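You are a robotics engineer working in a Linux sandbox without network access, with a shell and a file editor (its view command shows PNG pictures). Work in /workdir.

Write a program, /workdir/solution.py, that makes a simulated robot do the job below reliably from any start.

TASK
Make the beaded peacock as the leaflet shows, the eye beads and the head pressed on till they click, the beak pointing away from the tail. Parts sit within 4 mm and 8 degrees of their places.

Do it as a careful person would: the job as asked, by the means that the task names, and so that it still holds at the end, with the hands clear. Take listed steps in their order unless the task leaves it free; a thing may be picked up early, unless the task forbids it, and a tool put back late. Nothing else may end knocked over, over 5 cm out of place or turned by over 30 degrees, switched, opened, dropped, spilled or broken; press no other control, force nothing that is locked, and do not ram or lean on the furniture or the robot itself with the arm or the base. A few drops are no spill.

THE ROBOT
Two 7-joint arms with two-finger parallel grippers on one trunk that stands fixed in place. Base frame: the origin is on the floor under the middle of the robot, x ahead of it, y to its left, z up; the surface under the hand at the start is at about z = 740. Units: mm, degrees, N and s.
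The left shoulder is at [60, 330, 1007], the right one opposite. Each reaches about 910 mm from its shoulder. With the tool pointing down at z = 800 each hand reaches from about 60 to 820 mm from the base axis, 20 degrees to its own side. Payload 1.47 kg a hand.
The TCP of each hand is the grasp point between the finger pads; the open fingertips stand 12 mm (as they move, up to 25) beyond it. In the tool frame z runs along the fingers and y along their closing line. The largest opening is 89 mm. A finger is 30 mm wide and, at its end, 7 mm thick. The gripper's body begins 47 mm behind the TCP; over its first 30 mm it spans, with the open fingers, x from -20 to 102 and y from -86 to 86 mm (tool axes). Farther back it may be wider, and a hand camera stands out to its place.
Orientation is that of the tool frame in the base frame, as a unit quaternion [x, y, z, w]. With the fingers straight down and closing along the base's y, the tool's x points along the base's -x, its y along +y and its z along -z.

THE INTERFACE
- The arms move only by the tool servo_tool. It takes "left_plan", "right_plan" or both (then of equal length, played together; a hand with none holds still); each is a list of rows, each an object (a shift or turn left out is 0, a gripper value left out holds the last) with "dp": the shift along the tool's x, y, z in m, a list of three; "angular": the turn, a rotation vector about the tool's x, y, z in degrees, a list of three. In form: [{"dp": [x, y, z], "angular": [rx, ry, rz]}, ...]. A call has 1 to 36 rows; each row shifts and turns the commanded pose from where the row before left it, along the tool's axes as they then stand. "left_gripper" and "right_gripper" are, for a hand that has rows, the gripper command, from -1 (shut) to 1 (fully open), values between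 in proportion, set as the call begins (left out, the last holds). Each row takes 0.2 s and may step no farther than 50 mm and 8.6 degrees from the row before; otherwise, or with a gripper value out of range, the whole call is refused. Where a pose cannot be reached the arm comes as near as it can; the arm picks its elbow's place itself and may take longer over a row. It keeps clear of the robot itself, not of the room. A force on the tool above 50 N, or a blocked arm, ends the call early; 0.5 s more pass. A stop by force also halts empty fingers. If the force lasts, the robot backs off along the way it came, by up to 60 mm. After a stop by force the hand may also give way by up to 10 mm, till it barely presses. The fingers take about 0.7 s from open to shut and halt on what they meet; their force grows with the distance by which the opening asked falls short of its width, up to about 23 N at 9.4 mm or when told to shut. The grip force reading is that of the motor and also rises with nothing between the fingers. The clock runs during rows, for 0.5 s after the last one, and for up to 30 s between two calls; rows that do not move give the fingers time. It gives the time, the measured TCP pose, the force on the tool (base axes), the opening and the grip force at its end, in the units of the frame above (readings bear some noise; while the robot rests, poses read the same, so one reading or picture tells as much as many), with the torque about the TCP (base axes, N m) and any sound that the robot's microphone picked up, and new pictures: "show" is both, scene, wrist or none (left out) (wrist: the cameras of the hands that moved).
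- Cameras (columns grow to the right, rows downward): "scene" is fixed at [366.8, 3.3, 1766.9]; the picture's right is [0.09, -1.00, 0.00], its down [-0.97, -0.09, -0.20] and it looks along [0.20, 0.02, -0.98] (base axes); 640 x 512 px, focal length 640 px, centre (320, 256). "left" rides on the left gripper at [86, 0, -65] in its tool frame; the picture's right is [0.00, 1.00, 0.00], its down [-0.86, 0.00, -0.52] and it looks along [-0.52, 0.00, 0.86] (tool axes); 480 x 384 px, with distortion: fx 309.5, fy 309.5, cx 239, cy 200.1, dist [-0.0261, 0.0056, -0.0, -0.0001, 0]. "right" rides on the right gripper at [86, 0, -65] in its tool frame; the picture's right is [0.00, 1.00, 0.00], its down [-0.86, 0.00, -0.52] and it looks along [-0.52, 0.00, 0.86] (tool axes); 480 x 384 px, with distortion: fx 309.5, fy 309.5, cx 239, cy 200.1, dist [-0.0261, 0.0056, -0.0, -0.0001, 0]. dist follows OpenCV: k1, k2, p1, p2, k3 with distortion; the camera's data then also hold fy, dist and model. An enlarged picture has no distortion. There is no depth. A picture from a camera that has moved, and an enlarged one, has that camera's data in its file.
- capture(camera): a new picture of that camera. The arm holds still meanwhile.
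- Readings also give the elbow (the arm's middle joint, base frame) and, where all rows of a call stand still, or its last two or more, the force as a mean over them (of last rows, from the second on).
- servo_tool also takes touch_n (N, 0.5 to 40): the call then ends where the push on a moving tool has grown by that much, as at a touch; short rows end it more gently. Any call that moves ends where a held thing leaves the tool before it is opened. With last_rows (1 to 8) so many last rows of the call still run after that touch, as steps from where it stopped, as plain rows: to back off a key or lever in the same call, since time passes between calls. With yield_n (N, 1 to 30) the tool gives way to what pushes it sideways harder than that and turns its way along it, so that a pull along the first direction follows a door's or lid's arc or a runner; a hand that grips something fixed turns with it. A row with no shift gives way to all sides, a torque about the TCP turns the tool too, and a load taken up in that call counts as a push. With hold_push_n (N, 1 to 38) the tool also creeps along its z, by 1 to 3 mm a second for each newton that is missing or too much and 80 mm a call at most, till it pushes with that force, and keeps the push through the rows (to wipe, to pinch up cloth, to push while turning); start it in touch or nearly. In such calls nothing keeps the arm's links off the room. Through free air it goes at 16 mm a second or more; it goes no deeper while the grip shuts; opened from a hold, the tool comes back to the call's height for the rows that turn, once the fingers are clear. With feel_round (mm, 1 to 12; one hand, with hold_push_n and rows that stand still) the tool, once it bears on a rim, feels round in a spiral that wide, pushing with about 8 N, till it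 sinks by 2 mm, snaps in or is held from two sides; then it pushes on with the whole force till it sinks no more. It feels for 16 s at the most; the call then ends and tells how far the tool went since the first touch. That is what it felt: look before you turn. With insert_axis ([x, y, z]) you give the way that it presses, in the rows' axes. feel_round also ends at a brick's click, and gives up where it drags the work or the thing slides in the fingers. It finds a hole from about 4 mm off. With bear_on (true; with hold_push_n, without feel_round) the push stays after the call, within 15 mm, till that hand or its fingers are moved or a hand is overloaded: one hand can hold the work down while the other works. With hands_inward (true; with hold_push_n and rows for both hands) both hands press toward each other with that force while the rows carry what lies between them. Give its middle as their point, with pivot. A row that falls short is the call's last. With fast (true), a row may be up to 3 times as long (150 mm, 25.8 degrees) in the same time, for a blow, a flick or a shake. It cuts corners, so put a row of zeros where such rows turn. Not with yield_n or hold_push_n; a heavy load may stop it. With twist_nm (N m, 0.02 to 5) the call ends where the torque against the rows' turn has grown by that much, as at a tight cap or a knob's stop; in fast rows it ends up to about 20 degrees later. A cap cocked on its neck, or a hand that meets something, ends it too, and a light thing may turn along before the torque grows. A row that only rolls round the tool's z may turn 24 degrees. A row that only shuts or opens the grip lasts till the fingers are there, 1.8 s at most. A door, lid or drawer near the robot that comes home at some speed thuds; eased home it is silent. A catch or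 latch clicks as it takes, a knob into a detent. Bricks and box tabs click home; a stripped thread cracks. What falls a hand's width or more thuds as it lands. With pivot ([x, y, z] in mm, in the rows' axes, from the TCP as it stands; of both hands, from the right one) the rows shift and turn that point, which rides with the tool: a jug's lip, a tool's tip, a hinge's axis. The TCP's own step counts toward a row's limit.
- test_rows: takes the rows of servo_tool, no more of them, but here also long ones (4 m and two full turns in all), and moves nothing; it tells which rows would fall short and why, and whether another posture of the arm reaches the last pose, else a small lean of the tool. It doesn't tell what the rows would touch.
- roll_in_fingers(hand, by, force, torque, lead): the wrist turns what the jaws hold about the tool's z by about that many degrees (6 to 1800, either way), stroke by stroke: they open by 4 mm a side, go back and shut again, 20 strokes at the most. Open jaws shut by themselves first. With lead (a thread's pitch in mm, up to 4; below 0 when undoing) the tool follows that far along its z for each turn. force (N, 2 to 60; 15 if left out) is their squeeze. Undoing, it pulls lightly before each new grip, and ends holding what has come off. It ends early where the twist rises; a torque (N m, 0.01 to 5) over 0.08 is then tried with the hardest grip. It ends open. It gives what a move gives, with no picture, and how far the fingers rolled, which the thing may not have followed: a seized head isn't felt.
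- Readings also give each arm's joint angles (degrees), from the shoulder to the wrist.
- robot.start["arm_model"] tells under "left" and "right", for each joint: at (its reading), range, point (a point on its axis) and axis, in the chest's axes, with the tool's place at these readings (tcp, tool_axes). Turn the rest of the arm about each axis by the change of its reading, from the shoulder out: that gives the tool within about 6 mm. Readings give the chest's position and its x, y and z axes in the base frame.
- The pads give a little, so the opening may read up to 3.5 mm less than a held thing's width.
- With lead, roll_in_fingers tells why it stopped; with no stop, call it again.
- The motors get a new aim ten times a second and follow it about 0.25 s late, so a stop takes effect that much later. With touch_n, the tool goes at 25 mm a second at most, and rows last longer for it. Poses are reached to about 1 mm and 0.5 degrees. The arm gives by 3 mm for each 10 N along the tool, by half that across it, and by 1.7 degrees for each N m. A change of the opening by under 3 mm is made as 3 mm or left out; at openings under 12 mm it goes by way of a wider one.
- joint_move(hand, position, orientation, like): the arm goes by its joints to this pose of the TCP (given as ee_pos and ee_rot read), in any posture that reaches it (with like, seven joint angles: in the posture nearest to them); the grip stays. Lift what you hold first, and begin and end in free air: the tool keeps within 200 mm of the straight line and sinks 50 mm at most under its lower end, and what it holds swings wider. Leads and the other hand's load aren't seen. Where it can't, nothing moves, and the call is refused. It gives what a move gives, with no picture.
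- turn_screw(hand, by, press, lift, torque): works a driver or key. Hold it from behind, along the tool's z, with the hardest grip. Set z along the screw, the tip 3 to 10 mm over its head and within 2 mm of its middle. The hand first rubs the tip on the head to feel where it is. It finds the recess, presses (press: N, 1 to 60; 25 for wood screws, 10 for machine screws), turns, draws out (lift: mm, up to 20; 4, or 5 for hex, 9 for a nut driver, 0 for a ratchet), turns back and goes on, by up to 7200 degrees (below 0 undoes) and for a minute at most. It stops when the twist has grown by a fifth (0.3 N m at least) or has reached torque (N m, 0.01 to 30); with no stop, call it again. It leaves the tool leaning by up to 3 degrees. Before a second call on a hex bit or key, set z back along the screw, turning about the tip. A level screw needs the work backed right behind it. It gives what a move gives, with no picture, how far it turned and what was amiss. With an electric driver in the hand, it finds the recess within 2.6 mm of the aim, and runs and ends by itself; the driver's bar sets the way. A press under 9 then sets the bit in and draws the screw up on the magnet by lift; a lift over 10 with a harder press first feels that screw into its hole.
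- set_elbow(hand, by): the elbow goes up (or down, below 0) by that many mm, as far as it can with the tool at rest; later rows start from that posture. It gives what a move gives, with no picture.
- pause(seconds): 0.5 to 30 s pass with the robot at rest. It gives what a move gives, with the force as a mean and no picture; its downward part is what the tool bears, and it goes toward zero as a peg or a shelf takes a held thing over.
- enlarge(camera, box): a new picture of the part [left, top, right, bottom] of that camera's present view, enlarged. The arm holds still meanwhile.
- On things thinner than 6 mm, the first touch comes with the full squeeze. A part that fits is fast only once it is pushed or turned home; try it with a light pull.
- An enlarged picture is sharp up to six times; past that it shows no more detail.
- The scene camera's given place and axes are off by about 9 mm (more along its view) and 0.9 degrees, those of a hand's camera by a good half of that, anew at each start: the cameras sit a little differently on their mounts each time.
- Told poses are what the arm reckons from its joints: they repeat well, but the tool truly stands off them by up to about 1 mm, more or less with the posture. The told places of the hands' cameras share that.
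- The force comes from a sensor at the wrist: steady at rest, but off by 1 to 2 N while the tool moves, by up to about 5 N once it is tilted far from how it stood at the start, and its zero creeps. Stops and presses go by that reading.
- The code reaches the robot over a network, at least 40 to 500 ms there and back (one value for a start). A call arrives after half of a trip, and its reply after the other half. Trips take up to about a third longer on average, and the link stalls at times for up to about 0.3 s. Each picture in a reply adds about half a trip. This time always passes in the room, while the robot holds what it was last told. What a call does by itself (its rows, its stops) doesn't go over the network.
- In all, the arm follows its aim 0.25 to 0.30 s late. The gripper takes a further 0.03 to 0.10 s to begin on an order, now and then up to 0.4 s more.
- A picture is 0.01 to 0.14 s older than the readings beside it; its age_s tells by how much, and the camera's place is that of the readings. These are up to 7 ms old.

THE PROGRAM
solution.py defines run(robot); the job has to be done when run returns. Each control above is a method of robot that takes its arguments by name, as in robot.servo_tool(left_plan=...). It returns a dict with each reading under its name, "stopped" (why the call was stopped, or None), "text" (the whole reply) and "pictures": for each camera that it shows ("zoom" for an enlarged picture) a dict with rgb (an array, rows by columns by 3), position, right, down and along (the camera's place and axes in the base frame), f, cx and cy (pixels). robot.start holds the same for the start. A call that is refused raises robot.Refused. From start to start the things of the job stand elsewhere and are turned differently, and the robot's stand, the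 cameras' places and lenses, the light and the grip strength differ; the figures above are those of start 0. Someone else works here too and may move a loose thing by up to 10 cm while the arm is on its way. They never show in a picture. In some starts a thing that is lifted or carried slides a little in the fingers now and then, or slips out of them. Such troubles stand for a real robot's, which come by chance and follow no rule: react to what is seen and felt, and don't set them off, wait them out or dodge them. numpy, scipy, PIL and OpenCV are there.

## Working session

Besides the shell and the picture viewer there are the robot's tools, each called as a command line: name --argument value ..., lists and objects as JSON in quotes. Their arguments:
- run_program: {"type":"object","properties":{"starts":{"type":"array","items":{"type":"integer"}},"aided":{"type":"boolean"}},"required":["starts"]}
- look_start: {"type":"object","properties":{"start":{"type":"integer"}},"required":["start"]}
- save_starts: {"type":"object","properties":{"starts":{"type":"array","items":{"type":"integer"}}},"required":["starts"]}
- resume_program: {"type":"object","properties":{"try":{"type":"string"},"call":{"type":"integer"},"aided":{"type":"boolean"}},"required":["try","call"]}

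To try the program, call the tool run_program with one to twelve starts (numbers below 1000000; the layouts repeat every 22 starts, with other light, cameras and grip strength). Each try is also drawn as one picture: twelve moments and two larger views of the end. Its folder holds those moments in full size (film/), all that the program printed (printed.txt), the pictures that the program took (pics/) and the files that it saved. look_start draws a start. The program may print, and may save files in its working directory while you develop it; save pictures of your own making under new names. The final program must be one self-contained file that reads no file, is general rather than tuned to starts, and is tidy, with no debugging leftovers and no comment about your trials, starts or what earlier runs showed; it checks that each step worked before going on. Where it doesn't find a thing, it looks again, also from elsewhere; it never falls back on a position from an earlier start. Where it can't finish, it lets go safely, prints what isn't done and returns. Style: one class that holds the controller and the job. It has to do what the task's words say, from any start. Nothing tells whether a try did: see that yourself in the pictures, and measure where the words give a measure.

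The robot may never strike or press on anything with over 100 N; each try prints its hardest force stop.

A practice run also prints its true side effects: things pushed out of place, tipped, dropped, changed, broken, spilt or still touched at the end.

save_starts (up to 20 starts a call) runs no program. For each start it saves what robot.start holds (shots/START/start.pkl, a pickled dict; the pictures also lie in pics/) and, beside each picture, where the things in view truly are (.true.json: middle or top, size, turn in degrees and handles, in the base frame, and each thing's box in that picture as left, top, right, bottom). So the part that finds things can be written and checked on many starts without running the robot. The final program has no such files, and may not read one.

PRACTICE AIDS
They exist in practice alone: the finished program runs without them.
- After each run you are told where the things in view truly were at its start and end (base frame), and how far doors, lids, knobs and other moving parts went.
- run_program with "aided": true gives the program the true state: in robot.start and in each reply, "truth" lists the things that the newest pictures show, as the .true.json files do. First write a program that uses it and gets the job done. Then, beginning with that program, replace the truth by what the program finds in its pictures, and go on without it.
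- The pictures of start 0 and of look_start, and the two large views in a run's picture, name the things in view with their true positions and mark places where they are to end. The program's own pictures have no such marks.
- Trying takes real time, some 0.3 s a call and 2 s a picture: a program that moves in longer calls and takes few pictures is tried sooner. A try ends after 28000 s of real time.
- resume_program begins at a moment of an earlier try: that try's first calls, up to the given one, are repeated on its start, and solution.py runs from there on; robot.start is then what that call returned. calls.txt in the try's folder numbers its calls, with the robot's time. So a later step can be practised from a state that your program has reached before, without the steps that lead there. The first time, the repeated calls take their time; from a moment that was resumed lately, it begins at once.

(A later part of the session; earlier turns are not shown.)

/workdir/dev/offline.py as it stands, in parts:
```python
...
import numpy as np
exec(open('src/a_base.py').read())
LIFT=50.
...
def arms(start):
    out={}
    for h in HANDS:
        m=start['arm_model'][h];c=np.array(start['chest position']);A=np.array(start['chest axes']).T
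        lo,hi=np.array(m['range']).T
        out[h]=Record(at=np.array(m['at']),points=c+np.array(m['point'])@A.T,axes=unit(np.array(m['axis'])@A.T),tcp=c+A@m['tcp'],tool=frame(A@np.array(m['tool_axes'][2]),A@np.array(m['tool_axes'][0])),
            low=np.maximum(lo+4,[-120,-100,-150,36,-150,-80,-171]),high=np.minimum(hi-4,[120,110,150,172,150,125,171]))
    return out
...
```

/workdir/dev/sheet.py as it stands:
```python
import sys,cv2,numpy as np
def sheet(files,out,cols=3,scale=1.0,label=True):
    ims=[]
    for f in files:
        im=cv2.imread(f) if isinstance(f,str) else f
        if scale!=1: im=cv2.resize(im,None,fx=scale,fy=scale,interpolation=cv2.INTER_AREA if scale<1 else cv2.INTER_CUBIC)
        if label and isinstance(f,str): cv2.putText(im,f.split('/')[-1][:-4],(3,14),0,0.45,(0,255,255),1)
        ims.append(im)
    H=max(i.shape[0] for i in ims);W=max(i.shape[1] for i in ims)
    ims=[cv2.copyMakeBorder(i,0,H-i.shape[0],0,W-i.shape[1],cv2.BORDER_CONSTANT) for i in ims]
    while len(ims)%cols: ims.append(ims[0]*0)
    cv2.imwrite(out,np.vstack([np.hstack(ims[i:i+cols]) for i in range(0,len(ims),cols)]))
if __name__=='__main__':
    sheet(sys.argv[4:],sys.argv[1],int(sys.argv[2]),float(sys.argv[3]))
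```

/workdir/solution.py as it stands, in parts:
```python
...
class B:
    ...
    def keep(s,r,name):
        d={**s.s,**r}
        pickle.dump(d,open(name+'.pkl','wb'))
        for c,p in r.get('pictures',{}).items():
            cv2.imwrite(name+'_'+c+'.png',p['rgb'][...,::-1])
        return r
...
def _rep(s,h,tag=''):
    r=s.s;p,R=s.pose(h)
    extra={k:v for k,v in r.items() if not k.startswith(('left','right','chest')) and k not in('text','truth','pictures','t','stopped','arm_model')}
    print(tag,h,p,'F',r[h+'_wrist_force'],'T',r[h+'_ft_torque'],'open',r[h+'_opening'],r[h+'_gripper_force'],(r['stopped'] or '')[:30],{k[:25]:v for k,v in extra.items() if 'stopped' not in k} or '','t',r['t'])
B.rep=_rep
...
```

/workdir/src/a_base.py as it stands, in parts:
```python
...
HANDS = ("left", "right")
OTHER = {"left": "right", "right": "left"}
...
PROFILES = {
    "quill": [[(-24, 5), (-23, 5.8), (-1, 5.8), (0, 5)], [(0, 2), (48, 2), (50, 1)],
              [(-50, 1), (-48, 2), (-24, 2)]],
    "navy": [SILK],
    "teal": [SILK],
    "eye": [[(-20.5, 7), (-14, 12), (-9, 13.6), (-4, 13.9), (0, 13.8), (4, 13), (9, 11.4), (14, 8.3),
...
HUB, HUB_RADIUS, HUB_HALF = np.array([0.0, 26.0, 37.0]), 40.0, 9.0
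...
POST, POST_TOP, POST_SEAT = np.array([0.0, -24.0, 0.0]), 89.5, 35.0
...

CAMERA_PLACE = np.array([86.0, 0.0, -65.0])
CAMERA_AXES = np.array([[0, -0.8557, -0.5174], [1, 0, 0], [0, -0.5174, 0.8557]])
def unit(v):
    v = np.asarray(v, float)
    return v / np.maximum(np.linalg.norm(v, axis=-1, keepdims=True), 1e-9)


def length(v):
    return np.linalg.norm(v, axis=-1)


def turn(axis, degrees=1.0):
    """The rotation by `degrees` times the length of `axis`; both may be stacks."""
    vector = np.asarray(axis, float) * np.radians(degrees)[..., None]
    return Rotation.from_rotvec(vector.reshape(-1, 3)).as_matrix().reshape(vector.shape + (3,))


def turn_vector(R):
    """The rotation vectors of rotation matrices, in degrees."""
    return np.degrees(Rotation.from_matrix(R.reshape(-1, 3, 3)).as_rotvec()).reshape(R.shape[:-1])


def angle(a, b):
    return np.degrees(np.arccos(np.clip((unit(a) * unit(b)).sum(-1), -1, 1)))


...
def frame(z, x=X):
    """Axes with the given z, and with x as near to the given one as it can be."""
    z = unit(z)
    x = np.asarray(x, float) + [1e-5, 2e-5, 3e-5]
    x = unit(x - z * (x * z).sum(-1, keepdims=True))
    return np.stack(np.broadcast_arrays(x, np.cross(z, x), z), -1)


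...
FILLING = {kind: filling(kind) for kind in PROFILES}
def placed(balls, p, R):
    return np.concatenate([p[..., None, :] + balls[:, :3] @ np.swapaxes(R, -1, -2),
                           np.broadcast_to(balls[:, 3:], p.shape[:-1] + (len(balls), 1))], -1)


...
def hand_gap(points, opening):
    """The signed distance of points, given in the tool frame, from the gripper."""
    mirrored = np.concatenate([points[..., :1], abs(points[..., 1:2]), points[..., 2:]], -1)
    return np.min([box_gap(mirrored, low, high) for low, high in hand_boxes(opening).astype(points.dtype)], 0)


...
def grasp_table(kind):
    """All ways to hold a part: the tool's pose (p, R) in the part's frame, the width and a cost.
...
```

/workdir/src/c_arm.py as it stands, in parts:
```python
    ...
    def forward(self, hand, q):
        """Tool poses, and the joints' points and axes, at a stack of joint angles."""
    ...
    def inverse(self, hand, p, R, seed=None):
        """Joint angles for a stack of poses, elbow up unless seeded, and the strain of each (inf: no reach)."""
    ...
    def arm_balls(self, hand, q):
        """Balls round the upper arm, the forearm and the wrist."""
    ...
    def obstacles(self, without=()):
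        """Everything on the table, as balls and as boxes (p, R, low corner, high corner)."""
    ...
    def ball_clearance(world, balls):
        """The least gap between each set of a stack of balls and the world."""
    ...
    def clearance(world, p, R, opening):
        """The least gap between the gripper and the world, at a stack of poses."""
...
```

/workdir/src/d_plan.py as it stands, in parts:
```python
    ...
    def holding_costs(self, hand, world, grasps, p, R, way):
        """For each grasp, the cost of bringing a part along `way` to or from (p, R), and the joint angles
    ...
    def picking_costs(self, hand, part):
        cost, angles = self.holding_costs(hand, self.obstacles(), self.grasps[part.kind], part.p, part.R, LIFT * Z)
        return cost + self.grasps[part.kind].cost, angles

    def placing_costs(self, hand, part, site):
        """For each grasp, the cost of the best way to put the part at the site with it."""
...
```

```bash
cd /workdir; cat > src/e_move.py <<'E'

    # ---------------------------------------------------------------- motion

    def pose(self, hand):
        return np.array(self.now[hand + "_ee_pos"], float), Rotation.from_quat(self.now[hand + "_ee_rot"]).as_matrix()

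    def joints(self, hand):
        return np.array(self.now[hand + "_joint angles"], float)

    def opening(self, hand):
        return self.now[hand + "_opening"]

    def force(self, hand):
        return np.array(self.now[hand + "_wrist_force"], float)

    def note(self, hand, reply, p, R):
        """Takes in a reply. Rows count from the commanded pose, which a stop or a shortfall resets."""
        self.now = reply
        at, axes = self.pose(hand)
        slack = 2.5 + 0.4 * length(self.force(hand))
        kept = not reply["stopped"] and length(at - p) < slack and length(turn_vector(axes @ R.T)) < slack / 2
        self.aim[hand] = (p, R) if kept else (at, axes)
        return kept

    def glide(self, hand, p, R=None, step=40.0, opening=None, **options):
        """Moves the tool in a straight line; tells whether it got there."""
        start, axes = self.aim[hand]
        R = axes if R is None else R
        swing = turn_vector(axes.T @ R)
        count = int(np.clip(np.ceil(max(length(p - start) / step, length(swing) / 7)), 1, 36))
        rows = [{"dp": ((p - start) @ axes @ turn(swing * i / count) / count / 1000).tolist(),
                 "angular": (swing / count).tolist()} for i in range(count)]
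        if opening is not None:
            options[hand + "_gripper"] = float(np.clip(opening / 44.5 - 1, -1, 1))
        return self.note(hand, self.robot.servo_tool(**{hand + "_plan": rows}, **options), p, R)

    def shift(self, hand, by, **options):
        return self.glide(hand, self.aim[hand][0] + by, **options)

    def set_opening(self, hand, opening):
        """Opens or shuts the fingers and waits till they stand."""
        command = float(np.clip(opening / 44.5 - 1, -1, 1))
        for _ in range(4):
            before = self.opening(hand)
            reply = self.robot.servo_tool(**{hand + "_plan": [{}] * 4, hand + "_gripper": command})
            self.note(hand, reply, *self.aim[hand])
            if abs(self.opening(hand) - opening) < 2 or abs(self.opening(hand) - before) < 1 \
                    or reply[hand + "_gripper_force"] > 15:
                break

    def surroundings(self, hand):
        """The obstacles for a moving arm, the other arm among them."""
        world, other = self.obstacles(), OTHER[hand]
        world.balls = np.vstack([world.balls, self.arm_balls(other, self.joints(other)[None])[0],
                                 placed(HAND_BALLS, *self.pose(other))])
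        return world

    def freedom(self, hand, world, q, p, R):
        """The least gap between the world and the arm, its gripper and its load, along a path."""
        gap = np.minimum(self.clearance(world, p, R, self.opening(hand)),
                         self.ball_clearance(world, self.arm_balls(hand, q)) + 15)
        load = self.held[hand]
        if load:
            gap = np.minimum(gap, self.ball_clearance(world, placed(placed(FILLING[load.kind], *load.grip), p, R)))
        return gap

    def exits(self, hand, world, q, p, R):
        """Points in the open that the tool reaches from p in a free, straight line: (distance, point, joints)."""
        inward = unit((self.arms[hand].points[0] - p) * [1, 1, 0])
        ways = [Z, -R[:, 2], unit(Z + 0.7 * inward), unit(Z - R[:, 2])]
        if self.held[hand]:
            ways.append(R @ self.held[hand].grip[1][:, 2])
        distances = np.r_[0:40:8, 40:200:20]
        found = []
        for way in ways:
            points, axes = p + np.outer(distances, way), np.tile(R, (len(distances), 1, 1))
            angles, strain = self.inverse(hand, points, axes, q)
            gap = self.freedom(hand, world, angles, points, axes)
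            free = np.cumprod((gap > min(gap[0] - 0.5, 4)) & (np.isfinite(strain) | (distances == 0)))
            clear = np.flatnonzero(free & (gap > OPEN_AIR))
            if len(clear):
                found += [(distances[i], points[i], angles[i]) for i in {clear[0], clear[len(clear) // 3], clear[-1]}]
        return list({tuple(point.round()): (d, point, angles) for d, point, angles in found}.values())

    def swing_is_free(self, hand, world, start, end):
        q = np.linspace(start, end, int(abs(end - start).max() / 3) + 8)
        p, R = self.forward(hand, q)[:2]
        return (self.freedom(hand, world, q, p, R).min() > OPEN_AIR - 6
                and p[:, 2].min() > min(p[0, 2], p[-1, 2]) - 45)

    def swing(self, hand, p, R, q):
        """Goes by the joints to a pose, in the posture q."""
        try:
            reply = self.robot.joint_move(hand=hand, position=p.tolist(), like=q.tolist(),
                                          orientation=Rotation.from_matrix(R).as_quat().tolist())
        except self.robot.Refused:
            return False
        return self.note(hand, reply, p, R)

    def travel(self, hand, p, R, q):
        """Brings the tool to a pose: straight out into the open, across by the joints, and straight in."""
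        world = self.surroundings(hand)
        here = self.joints(hand)
        outs = self.exits(hand, world, here, *self.aim[hand]) or [(0, self.aim[hand][0], here)]
        ins = self.exits(hand, world, q, p, R)
        pairs = sorted(((a, b) for a in outs for b in ins), key=lambda pair: pair[0][0] + pair[1][0])
        home = self.arms[hand].home
        for by_home in (False, True):
            for (out, out_p, out_q), (back, in_p, in_q) in pairs:
                stops = [out_q, home.q, in_q] if by_home else [out_q, in_q]
                if not all(self.swing_is_free(hand, world, a, b) for a, b in zip(stops, stops[1:])):
                    continue
                if out:
                    self.glide(hand, out_p)
                if (not by_home or self.swing(hand, home.p, home.R, home.q)) and self.swing(hand, in_p, R, in_q):
                    return not back or self.glide(hand, p, R, step=25)
                break
        return False

    def go_home(self, hand):
        home = self.arms[hand].home
        return (length(self.pose(hand)[0] - home.p) < 5 or self.travel(hand, home.p, home.R, home.q)
                or self.swing(hand, home.p, home.R, home.q))
E
cat > src/b_init.py <<'E'


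class Peacock:
    """The controller and the job."""

    def __init__(self, robot):
        self.robot, self.now = robot, robot.start
        self.arms = {hand: self.read_arm(hand) for hand in HANDS}
        for hand, side in zip(HANDS, (1, -1)):
            p, R = np.array([440.0, 330 * side, 1030]), frame(X - 2 * Z, X)
            self.arms[hand].home = Record(p=p, R=R, q=self.inverse(hand, p[None], R[None])[0][0])
        self.aim = {hand: self.pose(hand) for hand in HANDS}
        self.held = {hand: None for hand in HANDS}
        self.grasps = {kind: grasp_table(kind) for kind in PROFILES}
        self.parts, self.boards, self.plinth, self.leaflet = [], [], None, 790.0

    def read_arm(self, hand):
        """The arm's geometry in the base frame, with joint ranges that leave some room."""
        model = self.now["arm_model"][hand]
        origin, chest = np.array(self.now["chest position"]), np.array(self.now["chest axes"])
        low, high = np.array(model["range"]).T
        tool = np.array(model["tool_axes"]) @ chest
        return Record(at=np.array(model["at"]), points=origin + np.array(model["point"]) @ chest,
                      axes=unit(np.array(model["axis"]) @ chest), tcp=origin + np.array(model["tcp"]) @ chest,
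                      tool=frame(tool[2], tool[0]),
                      low=np.maximum(low + 4, [-120, -100, -150, 38, -155, -80, -180]),
                      high=np.minimum(high - 4, [120, 110, 150, 170, 155, 120, 180]))
E
python3 - <<'E'
s=open('src/a_base.py').read()
s=s.replace('''CAMERA_PLACE =''','''LIFT = 50.0
OPEN_AIR = 24.0
HAND_BALLS = np.array([[0, 0, -5, 60], [0, -40, -65, 60], [0, 40, -65, 60], [0, 0, -130, 70], [80, 0, -90, 45]], float)

CAMERA_PLACE =''')
open('src/a_base.py','w').write(s)
E
cat > dev/exp1.py <<'E'

import pickle
np.set_printoptions(precision=1,suppress=True,linewidth=200)
class D(Peacock):
    def rep(s,h,tag):
        r=s.now;extra={k:v for k,v in r.items() if not k.startswith(('left','right','chest')) and k not in('text','truth','pictures','t','stopped','arm_model')}
        print(tag,h,s.pose(h)[0],'F',s.force(h),'T',r[h+'_ft_torque'],'open',s.opening(h),r[h+'_gripper_force'],(r['stopped'] or ''),extra or '','t',r['t'])
    def swing(s,h,p,R,q):
        t=s.now['t'];q0=s.joints(h);ok=super().swing(h,p,R,q)
        print('  swing',ok,'dq',abs(q-q0).max().round(),'dt',round(s.now['t']-t,1),'q',s.joints(h),'dev',abs(s.joints(h)-q).max().round(1),'fk',s.forward(h,s.joints(h)[None])[0][0]-s.pose(h)[0]);return ok
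    def truth(s,name,near):
        r=s.robot.capture(camera='scene');L=[t for t in r['truth'] if name in t['name']]
        if L:
            t=min(L,key=lambda t:length(np.array(t['centre'])-near)); print('truth',t['name'],t['centre'],t['yaw'],t['tilt']); return t
    def pic(s,h,name,box=(90,130,390,370)):
        r=s.robot.enlarge(camera=h,box=list(box));pickle.dump({**s.now,**r},open(name+'.pkl','wb'));cv2.imwrite(name+'.png',r['pictures']['zoom']['rgb'][...,::-1])
    def watch(s,h,T,d,name,dist=260):
        rolls=np.arange(0,360,20.);C=frame(d,Z)@turn(Z,rolls);R=C@CAMERA_AXES.T;p=T-unit(d)*dist-R@CAMERA_PLACE
        q,st=s.inverse(h,p,R);i=np.argmin(st+(s.freedom(h,s.surroundings(h),q,p,R)<25)*99)
        s.set_opening(h,89);print('watch',s.travel(h,p[i],R[i],q[i]))
    def take(s,h,part,site):
        g=s.grasps[part.kind];c,q=s.picking_costs(h,part);c=c+s.placing_costs(h,part,site);i=np.argmin(c);print('plan',part.kind,c[i].round(1),'a in tool',g.R[i][2])
        p,R=part.p+part.R@g.p[i],part.R@g.R[i];s.set_opening(h,g.opening)
        print(s.travel(h,p+LIFT*Z,R,q[i]));s.pic(h,part.kind+'_hover')
        s.glide(h,p+12*Z);s.glide(h,p,step=4,touch_n=6);s.rep(h,'down');s.set_opening(h,0);s.rep(h,'shut')
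        at,ax=s.pose(h);c=ax.T@(part.p-at);c[1]=0;part.grip=(c,g.R[i].T);part.state='held';s.held[h]=part
        s.shift(h,LIFT*Z,step=15);s.rep(h,'lift');s.pic(h,part.kind+'_held')
        rolls=np.zeros(1) if part.kind=='head' else np.arange(0,360,10.)
        G=turn(Z,rolls)@part.grip[1].T;one=Record(R=G,p=-G@c,opening=g.opening)
        cost,q=s.holding_costs(h,s.obstacles(),one,site.p,site.R,site.way);j=np.argmin(cost)
        p,R=site.p+site.R@one.p[j],site.R@G[j];print('place',cost[j],R[:,2],s.travel(h,p+site.way,R,q[j]));s.rep(h,'pre')
        s.shift(h,(p+site.way-s.pose(h)[0])*0.8);s.rep(h,'pre');s.pic(h,part.kind+'_pre');s.pic(OTHER[h],part.kind+'_obs',(160,136,320,264))
        return p,R
    def drop(s,h,part,site):
        s.set_opening(h,s.grasps[part.kind].opening);s.shift(h,-40*s.pose(h)[1][:,2],step=15);s.held[h]=None;part.state='set';part.p,part.R=site.p,site.R
        s.pic(OTHER[h],part.kind+'_after',(160,136,320,264))
    def push(s,h,u,d,seat,step=2.5,**kw):
        s.shift(h,-u*d,step=step,**kw);s.rep(h,'push');print('     above seat',round((s.pose(h)[0]-seat)@u,1),'F along',round(s.force(h)@u,1))
def run(robot):
    s=D(robot);L,H=HANDS
    def P(k,p,a=Z,x=None):
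        s.parts.append(Record(kind=k,p=np.array(p,float),R=frame(a,x if x is not None else X if a[2]>.8 else Z),state='loose'));return s.parts[-1]
    s.plinth=Record(p=np.array([592.4,-47,740]),R=turn(Z,-90.));pp,pR=s.plinth.p,s.plinth.R
    Q=[P('quill',[681.2,y+.5,799],turn(np.array([-0.75,-1.56,0]))@Z) for y in(180,96,138,222,264)]
    teal=P('teal',[532.3,139.9,757]);P('teal',[711,59,757]);P('navy',[590,264,766])
    x=pickle.load(open('/workdir/dev/eyefit.pkl','rb'))[0] if 0 else [580.8,-298.9,761.8,140.2,92.5]
    eye=P('eye',x[:3],turn(Z,x[3])@turn(Y,x[4])@Z);P('eye',[618,-372,762],Y);body=P('body',[528.5,-376.2,761])
    Rh=Rotation.from_euler('ZYZ',[33.4,89.57,121.45],degrees=True).as_matrix();head=P('head',np.array([551.64,-264.86,757.2])+25*Rh[:,2],Rh[:,2],Rh[:,0])
    s.boards=[Record(p=np.array([630,180,740.]),R=np.eye(3),blocks=[(np.array([-83,-108,0]),np.array([83,108,9])),(np.array([39,-100,0]),np.array([65,100,27]))],pegs=np.zeros((0,4))),
      Record(p=np.array([628.5,-309,740.]),R=np.eye(3),blocks=[(np.array([-83,-93,0]),np.array([83,93,9]))],pegs=np.array([[574,-279.5,753,3.]]))]
    for h in HANDS: print('home',s.go_home(h))
    hub=pp+pR@HUB;u=pR@turn(Y,44.)@Z;u2=pR@turn(Y,46.)@Z;print(u)
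    s.watch(H,hub+u*70,np.array([1,0.6,-0.8]),'w')
    site=Record(p=hub+u*73.5,R=frame(u,X),way=u*28);seat,R=s.take(L,Q[0],site);s.push(L,u,32,seat,touch_n=4);s.drop(L,Q[0],site);s.truth('quill',hub)
    foot=hub+u*32-u2*8.5
    site=Record(p=foot+u2*67,R=frame(u2,X),way=u2*62);seat,R=s.take(L,teal,site);s.push(L,u2,25,seat,touch_n=4);s.push(L,u2,35,seat,step=4,touch_n=4);s.drop(L,teal,site);s.truth('teal',hub);s.truth('quill',hub)
    s.go_home(L);s.go_home(H);s.watch(L,hub+u*110,np.array([0.8,-0.6,-0.7]),'w',300)
    site=Record(p=foot+u2*104.5,R=frame(u2,X),way=u2*28);seat,R=s.take(H,eye,site);s.push(H,u2,30,seat,touch_n=4)
    for i in range(16):
        s.push(H,u2,1,seat)
        if s.force(H)@u2>38: break
    s.push(H,u2,-3,seat);s.truth('plinth',hub);s.drop(H,eye,site);s.truth('eye',hub);s.truth('teal',hub)
    post=pp+pR@POST;s.watch(L,post+Z*90,np.array([0.5,-0.8,-0.5]),'w',300)
    site=Record(p=post+56*Z,R=np.eye(3),way=66*Z);seat,R=s.take(H,body,site);s.push(H,Z,25,seat,touch_n=4);s.push(H,Z,45,seat,step=4,touch_n=4);s.drop(H,body,site);s.truth('body',hub)
    site=Record(p=post+102*Z,R=pR@frame(Z,-Y),way=25*Z);seat,R=s.take(H,head,site);s.push(H,Z,30,seat,touch_n=4)
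    for i in range(16):
        s.push(H,Z,1,seat)
        if s.force(H)@Z>38: break
    s.drop(H,head,site);s.go_home(H);print([t for t in robot.capture(camera=L)['truth'] if 'head' in t['name']])
E
cat src/[a-e]_*.py dev/exp1.py > solution.py; python3 -c "import solution"; python3 -c "
import pickle;print(pickle.load(open('dev/eyefit.pkl','rb'))[0][:5])"
```

```text
[ 580.80264589 -298.91045744  761.47149687  140.21123574   92.60841236]
```

run_program --starts '[4]' --aided true

```text
start 4: the program ran to its end; ended at 204 s after 140 calls; force stops 1, the hardest at 69 N; side effects: none; picture: runs/012_start4/film.png
truly, at the start (base frame, mm): peacock plinth middle [593.0, -47.0, 785.0], turned -90.0 degrees; quill middle [682.0, 265.0, 799.0], turned 90.0 degrees; large navy silk bead middle [590.0, 264.0, 766.0], turned 90.0 degrees; quill middle [682.0, 223.0, 799.0], turned 90.0 degrees; large teal silk bead middle [533.0, 140.0, 757.0], turned -40.0 degrees; quill middle [682.0, 181.0, 799.0], turned 90.0 degrees; large navy silk bead middle [750.0, 254.0, 757.0], turned -38.0 degrees; quill middle [682.0, 139.0, 799.0], turned 90.0 degrees; large teal silk bead middle [711.0, 59.0, 757.0], turned -35.0 degrees; quill middle [682.0, 97.0, 799.0], turned 90.0 degrees; large navy silk bead middle [765.0, 127.0, 757.0], turned -65.0 degrees; lapis body bead middle [529.0, -376.0, 761.0], turned -147.0 degrees; eye bead middle [740.0, -261.0, 753.0], turned -128.0 degrees; eye bead middle [702.0, -358.0, 762.0], turned 9.0 degrees; eye bead middle [749.0, -353.0, 753.0], turned -84.0 degrees; eye bead middle [581.0, -299.0, 762.0], turned 59.0 degrees
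truly, at the end (base frame, mm): peacock plinth middle [587.0, -147.0, 788.0], turned -74.0 degrees; quill middle [681.0, 265.0, 799.0], turned 90.0 degrees; large navy silk bead middle [590.0, 264.0, 766.0], turned 90.0 degrees; quill middle [681.0, 223.0, 799.0], turned 90.0 degrees; large teal silk bead middle [588.0, -143.0, 779.0], turned 12.0 degrees; quill middle [666.0, -65.0, 746.0], turned -157.0 degrees; large navy silk bead middle [750.0, 254.0, 757.0], turned -38.0 degrees; quill middle [684.0, 135.0, 799.0], turned 90.0 degrees; large teal silk bead middle [711.0, 59.0, 757.0], turned -35.0 degrees; quill middle [681.0, 97.0, 799.0], turned 90.0 degrees; large navy silk bead middle [765.0, 127.0, 757.0], turned -65.0 degrees; lapis body bead middle [564.0, -153.0, 801.0], turned -139.0 degrees; eye bead middle [740.0, -261.0, 753.0], turned -128.0 degrees; eye bead middle [708.0, -367.0, 763.0], turned 23.0 degrees; eye bead middle [749.0, -353.0, 753.0], turned -84.0 degrees; eye bead middle [640.0, -242.0, 769.0], turned 130.0 degrees
ng 4.7
push right [607.7 -66.8 793.2] F [-1.1 -0.9  6.3] T [-0.04, 0.17, 0.03] open 0.0 22.2  {'stops so far': '1, the hardest at 69 N'} t 181.7
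     above seat 9.3 F along 6.3
push right [607.7 -66.8 793.2] F [-2.  -1.3  7.8] T [-0.04, 0.18, 0.03] open 0.0 22.4  {'stops so far': '1, the hardest at 69 N'} t 182.7
     above seat 9.3 F along 7.8
push right [607.8 -66.8 793.2] F [-2.8 -1.6  9.2] T [-0.09, 0.19, 0.02] open 0.0 22.4  {'stops so far': '1, the hardest at 69 N'} t 183.7
     above seat 9.3 F along 9.2
push right [607.9 -66.8 793.2] F [-3.6 -2.1 10.9] T [-0.09, 0.24, 0.03] open 0.0 22.3  {'stops so far': '1, the hardest at 69 N'} t 184.7
     above seat 9.3 F along 10.9
push right [608.  -66.8 793.2] F [-4.4 -2.8 12.6] T [-0.07, 0.27, 0.04] open 0.0 22.9  {'stops so far': '1, the hardest at 69 N'} t 185.6
     above seat 9.3 F along 12.6
push right [608.1 -66.7 793.2] F [-5.2 -2.9 14.4] T [-0.14, 0.31, 0.02] open 0.0 22.6  {'stops so far': '1, the hardest at 69 N'} t 186.6
     above seat 9.3 F along 14.4
push right [608.1 -66.8 793.2] F [-5.5 -2.1 15.3] T [-0.12, 0.3, 0.01] open 0.0 22.2  {'stops so far': '1, the hardest at 69 N'} t 187.6
     above seat 9.3 F along 15.3
push right [608.1 -66.8 793.2] F [-6.1 -2.4 16.7] T [-0.15, 0.32, 0.01] open 0.0 22.3  {'stops so far': '1, the hardest at 69 N'} t 188.5
     above seat 9.3 F along 16.7
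push right [608.2 -67.  793.3] F [-7.  -2.9 18.2] T [-0.15, 0.34, 0.02] open 0.0 22.9  {'stops so far': '1, the hardest at 69 N'} t 189.5
     above seat 9.4 F along 18.2
push right [608.  -66.9 793.3] F [-6.5 -3.3 19.5] T [-0.15, 0.35, 0.01] open 0.0 22.7  {'stops so far': '1, the hardest at 69 N'} t 190.5
     above seat 9.4 F along 19.5
push right [608.3 -66.9 793.3] F [-8.  -3.7 21.4] T [-0.2, 0.43, 0.0] open 0.0 22.2  {'stops so far': '1, the hardest at 69 N'} t 191.4
     above seat 9.4 F along 21.4
push right [608.2 -66.9 793.3] F [-7.9 -3.9 22.4] T [-0.21, 0.42, 0.0] open 0.0 22.4  {'stops so far': '1, the hardest at 69 N'} t 192.4
     above seat 9.4 F along 22.4
push right [608.4 -66.9 793.3] F [-9.7 -4.4 24.3] T [-0.24, 0.45, -0.01] open 0.0 22.8  {'stops so far': '1, the hardest at 69 N'} t 193.4
     above seat 9.4 F along 24.3
push right [608.3 -66.9 793.3] F [-8.9 -4.2 23.9] T [-0.25, 0.44, 0.01] open 0.0 22.5  {'stops so far': '1, the hardest at 69 N'} t 194.4
     above seat 9.4 F along 23.9
  swing True dq 53.0 dt 2.7 q [  0.2 -39.2  -0.1 150.2   0.   42.5   0.1] dev 0.4 fk [ 0.3  0.1 -0.6]
[]
```

```bash
cd /workdir; cut -c1-210 runs/012_start4/printed.txt | head -62; R=runs/012_start4; python3 dev/sheet.py v/a.png 5 0.8 $R/quill_{hover,held,pre,obs,after}.png $R/teal_{hover,held,pre,obs,after}.png  $R/eye_{hover,held,pre,obs,after}.png
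```

```text
  swing True dq 144.0 dt 3.9 q [  0.  -39.3   0.  150.2  -0.1  42.7   0. ] dev 0.3 fk [0.  0.5 0.3]
home True
  swing True dq 158.0 dt 4.3 q [  0.1 -39.5  -0.1 150.4   0.   42.6  -0.1] dev 0.1 fk [-0.  -0.3 -0.5]
home True
[ 0.  -0.7  0.7]
  swing True dq 153.0 dt 4.0 q [  6.6  -4.3   5.5 133.   41.3  36.7 153.1] dev 5.5 fk [ 0.2 -0.1 -0.5]
watch True
plan quill 1.6 a in tool [ 0.7  0.  -0.7]
  swing True dq 58.0 dt 2.3 q [  8.3  19.1   3.2 127.7  -9.8 -13.5   6.6] dev 2.7 fk [ 0.1 -0.4 -0.2]
True
down left [671.1 183.6 834.8] F [0.3 0.3 0. ] T [-0.03, 0.04, -0.03] open 13.4 0.1   t 23.2
shut left [671.1 183.6 834.8] F [0.4 0.3 0. ] T [0.0, 0.01, 0.0] open 3.8 25.8   t 25.3
lift left [670.5 183.2 884. ] F [ 0.3  0.  -0.2] T [0.0, 0.05, -0.01] open 3.8 25.5   t 26.9
place 0.007722153075122709 [ 0.3  0.  -1. ] False
pre left [670.5 183.2 884. ] F [ 0.3  0.  -0.2] T [0.0, 0.05, -0.01] open 3.8 25.5   t 26.9
pre left [626.6 -70.1 882.7] F [ 0.1 -0.1 -0.3] T [0.01, 0.03, 0.01] open 3.8 25.7   t 30.3
push left [626.5 -48.9 859.3] F [ 0.   0.1 -0.2] T [-0.02, 0.02, -0.02] open 3.8 25.5   t 35.2
     above seat -49.1 F along -0.2
truth quill [636.0, 3.0, 772.0] -174.0 90
plan teal 4.8 a in tool [ 0.7  0.  -0.7]
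  swing True dq 76.0 dt 2.5 q [ 13.   16.4   0.6 152.9 -19.9 -34.6   4.7] dev 1.9 fk [ 0.6  0.5 -0. ]
True
down left [519.8 146.9 770.7] F [-0.1  0.3 -0.3] T [-0.05, -0.02, -0.02] open 28.2 0.0   t 49.0
shut left [520.  147.8 770.9] F [-0.2  0.2  0.1] T [-0.03, -0.02, -0.01] open 18.2 27.6   t 50.8
lift left [518.9 147.4 821.3] F [-0.1  0.2 -0.4] T [-0.04, -0.03, -0.01] open 18.2 27.9   t 52.5
place 0.5255817284069506 [ 0.5  0.1 -0.9] False
pre left [518.9 147.4 821.3] F [-0.1  0.2 -0.4] T [-0.04, -0.03, -0.01] open 18.2 27.9   t 52.5
pre left [592.4 -97.6 885. ] F [0.1 0.4 0. ] T [-0.05, 0.02, -0.04] open 18.2 27.8   t 55.1
push left [591.1 -79.3 866.5] F [-0.4  0.1 -0.1] T [-0.03, -0.02, 0.0] open 18.2 28.0   t 58.6
     above seat -18.9 F along -0.1
push left [591.4 -53.8 844.1] F [-1.9 -0.1  0.2] T [-0.06, 0.05, -0.04] open 18.2 27.1   t 62.0
     above seat -52.8 F along 0.2
truth large teal silk bead [587.0, -39.0, 776.0] -20.0 92
truth quill [636.0, 3.0, 772.0] -174.0 90
  swing True dq 62.0 dt 2.9 q [ -0.1 -39.4   0.3 150.3   0.1  42.5   0.3] dev 0.3 fk [-0.2 -0.3 -0.7]
  swing True dq 153.0 dt 4.0 q [  0.2 -39.5  -0.1 150.4  -0.3  42.7   0.4] dev 0.4 fk [-0.1  0.2 -0.8]
  swing True dq 101.0 dt 3.0 q [ 11.   23.8  -0.4 130.2 -69.  -58.  -29.1] dev 1.1 fk [ 0.5  0.7 -0.8]
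watch True
plan eye 3.5 a in tool [-1.  0.  0.]
  swing True dq 59.0 dt 2.2 q [  4.1  19.3  -0.3 116.9  -2.6  42.   45.4] dev 1.4 fk [ 0.2  0.  -0.4]
True
down right [ 582.7 -300.   778.9] F [ 0.2 -0.1  0.3] T [0.01, 0.02, 0.02] open 38.1 0.1   t 88.5
shut right [ 582.3 -300.   778.5] F [-0.4  0.1  0.2] T [0.01, -0.07, 0.03] open 26.2 28.1   t 90.4
lift right [ 582.3 -300.1  829.1] F [-0.2  0.  -0.1] T [0.0, -0.02, 0.01] open 26.2 27.9   t 92.0
  swing True dq 99.0 dt 3.4 q [ 33.1  42.1  -3.5  70.6 -34.5  92.2 -53.6] dev 1.1 fk [ 0.4 -0.6  0.6]
place 0.4608397601481262 [ 0.  -0.7 -0.7] True
pre right [ 618.6 -145.   896.4] F [-1.1  0.3  0.8] T [0.08, -0.12, 0.13] open 26.2 28.4   t 96.5
pre right [ 618.7 -145.2  896.1] F [-0.9  0.5  0.4] T [0.02, -0.1, 0.1] open 26.2 28.0   t 97.5
push right [ 618.2 -122.9  875.3] F [-1.2  0.2  0.9] T [0.1, -0.13, 0.13] open 26.2 28.0   t 101.5
     above seat -2.5 F along 0.5
push right [ 618.5 -122.4  874.2] F [-1.   0.4  0.8] T [0.08, -0.13, 0.12] open 26.2 28.2   t 102.5
     above seat -3.6 F along 0.3
push right [ 618.5 -122.6  874.3] F [-1.   0.5  0.8] T [0.07, -0.11, 0.12] open 26.2 28.0   t 103.5
     above seat -3.4 F along 0.2
push right [ 617.6 -121.2  872.9] F [-1.   0.4  0.8] T [0.08, -0.11, 0.12] open 26.2 28.0   t 104.4
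     above seat -5.4 F along 0.3
push right [ 618.1 -120.2  872.1] F [-0.9  0.3  0.9] T [0.1, -0.11, 0.11] open 26.2 28.4   t 105.4
     above seat -6.6 F along 0.4
push right [ 618.  -119.4  872.1] F [-0.9  0.   0.8] T [0.11, -0.11, 0.1] open 26.2 27.6   t 106.4
     above seat -7.2 F along 0.6
push right [ 618.2 -119.4  870.6] F [-1.   0.2  0.8] T [0.11, -0.11, 0.12] open 26.2 28.3   t 107.3
     above seat -8.2 F along 0.4
```

View /workdir/v/a.png

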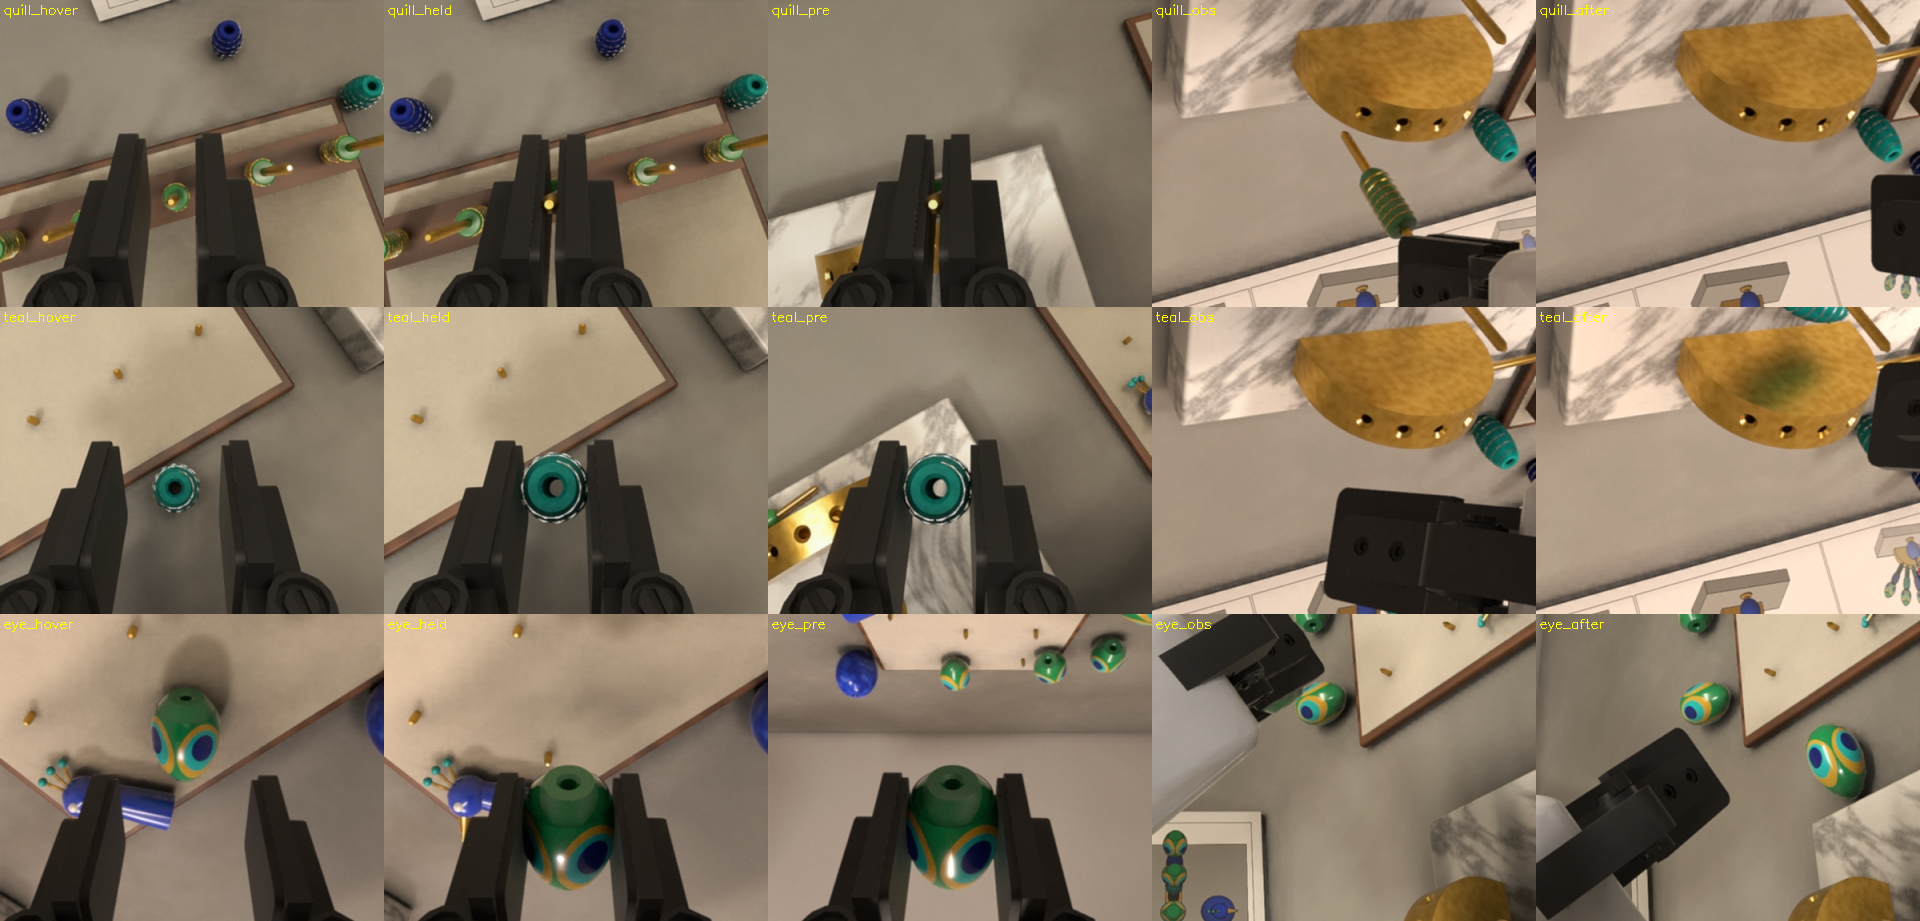

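```bash
cd /workdir
cat >> src/e_move.py <<'E'

    # ---------------------------------------------------------------- placing the cameras

    def camera(self, hand, p, R):
        """The place and axes (right, down, along) of a hand's camera at a tool pose."""
        place, axes = self.mounts[hand]
        return p + R @ place, R @ axes

    def sight_gap(self, world, hand, eyes, target, skip):
        """How closely the lines from `eyes` to within `skip` of the target pass the other hand and the balls."""
        line = target + unit(eyes - target)[:, None] * np.r_[skip:70:4, 70:200:12][:, None]
        p, R = self.pose(OTHER[hand])
        gap = hand_gap((line - p) @ R, self.opening(OTHER[hand])).min(1)
        arm = self.arm_balls(OTHER[hand], self.joints(OTHER[hand])[None])[0] - [0, 0, 0, 12]
        world = Record(balls=np.vstack([world.balls, arm]), boxes=world.boxes)
        return np.minimum(gap, self.ball_clearance(world, np.concatenate([line, 0 * line[..., :1]], 2)))

    def bring_camera(self, hand, target, distances, cost_of, slopes=(20, 35, 50, 65, 80)):
        """Points the hand's camera at the target from the free place whose `cost_of` is least."""
        ways = np.array([turn(Z, float(a)) @ turn(Y, 90.0 - slope) @ Z for slope in slopes
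                         for a in range(0, 360, 15 if slope < 60 else 30)])
        eyes = np.vstack([target + d * ways for d in distances])
        cost = cost_of(eyes) + np.where(length(eyes - self.arms[hand].points[0]) < 860, 0, np.inf)
        keep = np.argsort(cost)[:min(90, np.isfinite(cost).sum())]
        if not len(keep):
            return False
        rolls = np.arange(0, 360, 45.0)
        place, axes = self.mounts[hand]
        R = (frame(target - eyes[keep], Y)[:, None] @ turn(Z, rolls) @ turn(X, -4.0) @ axes.T).reshape(-1, 3, 3)
        p, cost = np.repeat(eyes[keep], len(rolls), 0) - R @ place, np.repeat(cost[keep], len(rolls))
        q, strain = self.inverse(hand, p, R)
        cost += strain + abs(q - self.joints(hand)).max(1) / 150 + np.where(R[:, 2, 2] < 0.1, 0, np.inf)
        index = np.argsort(cost)[:min(120, np.isfinite(cost).sum())]
        if len(index):
            index = index[self.freedom(hand, self.surroundings(hand), q[index], p[index], R[index]) > OPEN_AIR + 6]
        return any(self.travel(hand, p[i], R[i], q[i]) for i in index[:24:4])
E
python3 - <<'E'
s=open('src/b_init.py').read()
s=s.replace("        self.held =","        self.mounts = {hand: (CAMERA_PLACE, CAMERA_AXES) for hand in HANDS}\n        self.held =")
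open('src/b_init.py','w').write(s)
s=open('dev/exp1.py').read()
a=s.index("    def watch(");b=s.index("    def take(")
s=s[:a]+'''    def watch(s,h,T,u):
        w=s.obstacles()
        print('watch',s.bring_camera(h,T,(250,330),lambda e:np.maximum(0,8-s.sight_gap(w,h,e,T,14))+abs(angle(e-T,u)-80)/30+length(e-T)/200))
'''+s[b:]
s=s.replace("print(s.travel(h,p+LIFT*Z,R,q[i]));s.pic(h,part.kind+'_hover')","s.go_home(OTHER[h]);assert s.travel(h,p+LIFT*Z,R,q[i])")
s=s.replace(";s.pic(h,part.kind+'_held')","")
s=s.replace("print('place',cost[j],R[:,2],s.travel(h,p+site.way,R,q[j]));s.rep(h,'pre')","print('place',cost[j],R[:,2]);assert s.travel(h,p+site.way,R,q[j]);u=unit(site.way);s.watch(OTHER[h],site.p+site.way+u*(FOOT[part.kind]-6),u)")
import re
s=s.replace("    s.watch(H,hub+u*70,np.array([1,0.6,-0.8]),'w')\n","").replace("    s.go_home(L);s.go_home(H);s.watch(L,hub+u*110,np.array([0.8,-0.6,-0.7]),'w',300)\n","").replace(";s.watch(L,post+Z*90,np.array([0.5,-0.8,-0.5]),'w',300)","")
s=s.replace("print('  swing'","0 and print('  swing'")
open('dev/exp1.py','w').write(s)
E
cat src/[a-e]_*.py dev/exp1.py > solution.py; echo "    print('\n'*1200)" >> solution.py; python3 -c "import solution"
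```

```text
(no output)
```

run_program --starts '[4]' --aided true

```text
start 4: the program crashed; ended at 142 s after 97 calls; force stops 0; side effects: none; picture: runs/013_start4/film.png
truly, at the start (base frame, mm): peacock plinth middle [593.0, -47.0, 785.0], turned -90.0 degrees; quill middle [682.0, 265.0, 799.0], turned 90.0 degrees; large navy silk bead middle [590.0, 264.0, 766.0], turned 90.0 degrees; quill middle [682.0, 223.0, 799.0], turned 90.0 degrees; large teal silk bead middle [533.0, 140.0, 757.0], turned -40.0 degrees; quill middle [682.0, 181.0, 799.0], turned 90.0 degrees; large navy silk bead middle [750.0, 254.0, 757.0], turned -38.0 degrees; quill middle [682.0, 139.0, 799.0], turned 90.0 degrees; large teal silk bead middle [711.0, 59.0, 757.0], turned -35.0 degrees; quill middle [682.0, 97.0, 799.0], turned 90.0 degrees; large navy silk bead middle [765.0, 127.0, 757.0], turned -65.0 degrees; lapis body bead middle [529.0, -376.0, 761.0], turned -147.0 degrees; eye bead middle [740.0, -261.0, 753.0], turned -128.0 degrees; eye bead middle [702.0, -358.0, 762.0], turned 9.0 degrees; eye bead middle [749.0, -353.0, 753.0], turned -84.0 degrees; eye bead middle [581.0, -299.0, 762.0], turned 59.0 degrees
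truly, at the end (base frame, mm): peacock plinth middle [593.0, -47.0, 785.0], turned -90.0 degrees; quill middle [681.0, 265.0, 799.0], turned 90.0 degrees; large navy silk bead middle [590.0, 264.0, 766.0], turned 90.0 degrees; quill middle [681.0, 223.0, 799.0], turned 90.0 degrees; large teal silk bead middle [633.0, -119.0, 776.0], turned 130.0 degrees; quill middle [626.0, -109.0, 832.0], turned 34.0 degrees; large navy silk bead middle [750.0, 254.0, 757.0], turned -38.0 degrees; quill middle [681.0, 139.0, 799.0], turned 90.0 degrees; large teal silk bead middle [711.0, 59.0, 757.0], turned -35.0 degrees; quill middle [681.0, 97.0, 799.0], turned 90.0 degrees; large navy silk bead middle [765.0, 127.0, 757.0], turned -65.0 degrees; lapis body bead middle [569.0, -47.0, 797.0], turned -137.0 degrees; eye bead middle [740.0, -261.0, 753.0], turned -128.0 degrees; eye bead middle [702.0, -358.0, 762.0], turned 10.0 degrees; eye bead middle [749.0, -353.0, 753.0], turned -84.0 degrees; eye bead middle [618.0, -372.0, 762.0], turned 12.0 degrees
-113.2  866.3] F [-1.5  0.9  1.3] T [0.07, -0.12, 0.12] open 26.2 27.8   t 103.9
     above seat -15.7 F along 0.3
push right [ 618.6 -112.1  865.1] F [-1.3  0.7  0.9] T [0.05, -0.11, 0.12] open 26.2 28.6   t 104.9
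     above seat -17.3 F along 0.1
push right [ 617.8 -111.1  864.3] F [-1.   0.7  0.7] T [0.05, -0.12, 0.13] open 26.2 27.8   t 105.9
     above seat -18.6 F along -0.0
push right [ 618.9 -113.8  866.9] F [-0.9  0.4  0.7] T [0.07, -0.11, 0.11] open 26.2 27.9   t 107.0
     above seat -14.9 F along 0.2
truth peacock plinth [593.0, -47.0, 785.0] -90.0 0
truth eye bead [740.0, -261.0, 753.0] -128.0 90
truth large teal silk bead [633.0, -119.0, 776.0] 130.0 93
plan body 2.2 a in tool [ 0.3  0.  -1. ]
down right [ 524.9 -376.6  773.9] F [0.4 0.  0.4] T [0.0, 0.04, 0.01] open 48.0 0.1   t 121.4
shut right [ 524.9 -376.5  774.2] F [0.1 0.2 0.5] T [-0.02, 0.03, 0.01] open 37.1 27.6   t 123.3
lift right [ 524.  -376.1  823.8] F [ 0.   0.3 -0.5] T [-0.05, 0.01, -0.01] open 37.1 27.8   t 124.9
place 0.30754875479039 [ 0.3  0.  -1. ]
watch False
pre right [564.8 -47.7 875.3] F [ 0.3  0.1 -0.4] T [-0.01, 0.05, 0.02] open 37.1 28.0   t 129.3
push right [565.3 -47.6 849.8] F [ 0.2 -0.2 -0.5] T [0.03, 0.04, 0.03] open 37.1 27.4   t 132.8
     above seat 40.6 F along -0.5
push right [565.  -47.5 810. ] F [ 0.1 -0.2  1.1] T [-0.03, 0.07, 0.02] open 37.1 27.9 stopped in row 12 (right hand): the force on the tool changed by as much as was asked; the commanded pose now lies on the row's line, as far along as the tool got {'stopped in row 12 (right hand)': "the force on the tool changed by as much as was asked; the commanded pose now lies on the row's line, as far along as the tool got"} t 136.2
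     above seat 0.8 F along 1.1
truth lapis body bead [569.0, -47.0, 797.0] -137.0 0
plan head inf a in tool [-0.9  0.   0.5]
Traceback (most recent call last):
  File "solution.py", line 628, in run
    site=Record(p=post+102*Z,R=pR@frame(Z,-Y),way=25*Z);seat,R=s.take(H,head,site);s.push(H,Z,30,seat,touch_n=4)
                                                               ~~~~~~^^^^^^^^^^^^^
  File "solution.py", line 589, in take
    s.go_home(OTHER[h]);assert s.travel(h,p+LIFT*Z,R,q[i])
                               ~~~~~~~~^^^^^^^^^^^^^^^^^^^
AssertionError
```

```bash
cd /workdir; cut -c1-130 runs/013_start4/printed.txt | head -32; R=runs/013_start4; python3 dev/sheet.py v/a.png 3 0.8 $R/quill_{pre,obs,after}.png $R/teal_{pre,obs,after}.png  $R/eye_{pre,obs,after}.png
```

```text
home True
home True
[ 0.  -0.7  0.7]
plan quill 1.6 a in tool [ 0.7  0.  -0.7]
down left [671.3 182.9 834.4] F [0.3 0.  0.1] T [0.0, 0.05, -0.01] open 13.4 0.0   t 16.8
shut left [671.4 183.  834.5] F [0.5 0.1 0.2] T [0.01, 0.02, 0.0] open 3.8 25.9   t 18.6
lift left [670.9 183.2 885. ] F [ 0.1  0.1 -0.1] T [-0.01, 0.02, -0.02] open 3.8 25.2   t 20.2
place 0.007724798532781816 [ 0.3  0.  -1. ]
watch False
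pre left [ 614.6 -136.6  881.8] F [ 0.  -0.1 -0.2] T [0.01, 0.0, 0.01] open 3.8 25.4   t 27.5
push left [ 614.6 -126.4  872. ] F [-0.2  0.   0. ] T [0.0, -0.02, 0.01] open 3.8 25.4 stopped in row 9 (left hand): the force on 
     above seat 14.2 F along -0.0
truth quill [681.0, 97.0, 799.0] 90.0 2
plan teal 4.8 a in tool [ 0.7  0.  -0.7]
down left [519.9 146.8 771.4] F [-0.3  0.4  0.1] T [-0.05, -0.01, -0.02] open 28.2 0.0   t 46.1
shut left [519.9 146.8 771.4] F [-0.3  0.4  0. ] T [-0.05, -0.02, -0.02] open 18.2 27.8   t 47.8
lift left [519.6 147.2 820.8] F [-0.1  0.4 -0.1] T [-0.05, 0.0, -0.04] open 18.2 28.0   t 49.4
place 0.5254642588164417 [ 0.5  0.1 -0.9]
watch False
pre left [ 609.3 -158.9  901.4] F [ 0.6 -0.3  0.1] T [0.03, 0.11, 0.03] open 18.2 27.8   t 56.1
push left [ 609.5 -139.9  884.4] F [ 0.3 -0.3  0.4] T [0.03, 0.09, 0.03] open 18.2 28.2   t 59.6
     above seat 36.5 F along 0.5
push left [ 609.1 -121.   866.8] F [ 0.  -0.3  0.7] T [0.04, 0.07, 0.03] open 18.2 28.2 stopped in row 9 (left hand): the force on
     above seat 10.7 F along 0.7
truth large teal silk bead [632.0, -125.0, 776.0] -97.0 87
truth quill [624.0, -107.0, 832.0] 35.0 51
plan eye 3.5 a in tool [-1.  0.  0.]
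down right [ 582.6 -299.9  778.8] F [-0.1  0.   0.5] T [-0.01, -0.02, 0.02] open 38.1 0.1   t 77.3
shut right [ 582.4 -299.9  778.6] F [-0.2  0.1  0.3] T [-0.05, -0.01, 0.01] open 26.2 27.5   t 79.1
lift right [ 582.5 -299.9  829.1] F [ 0.1  0.1 -0.4] T [-0.01, 0.0, 0.02] open 26.2 28.1   t 80.7
place 0.4604708198292012 [ 0.  -0.7 -0.7]
watch False
```

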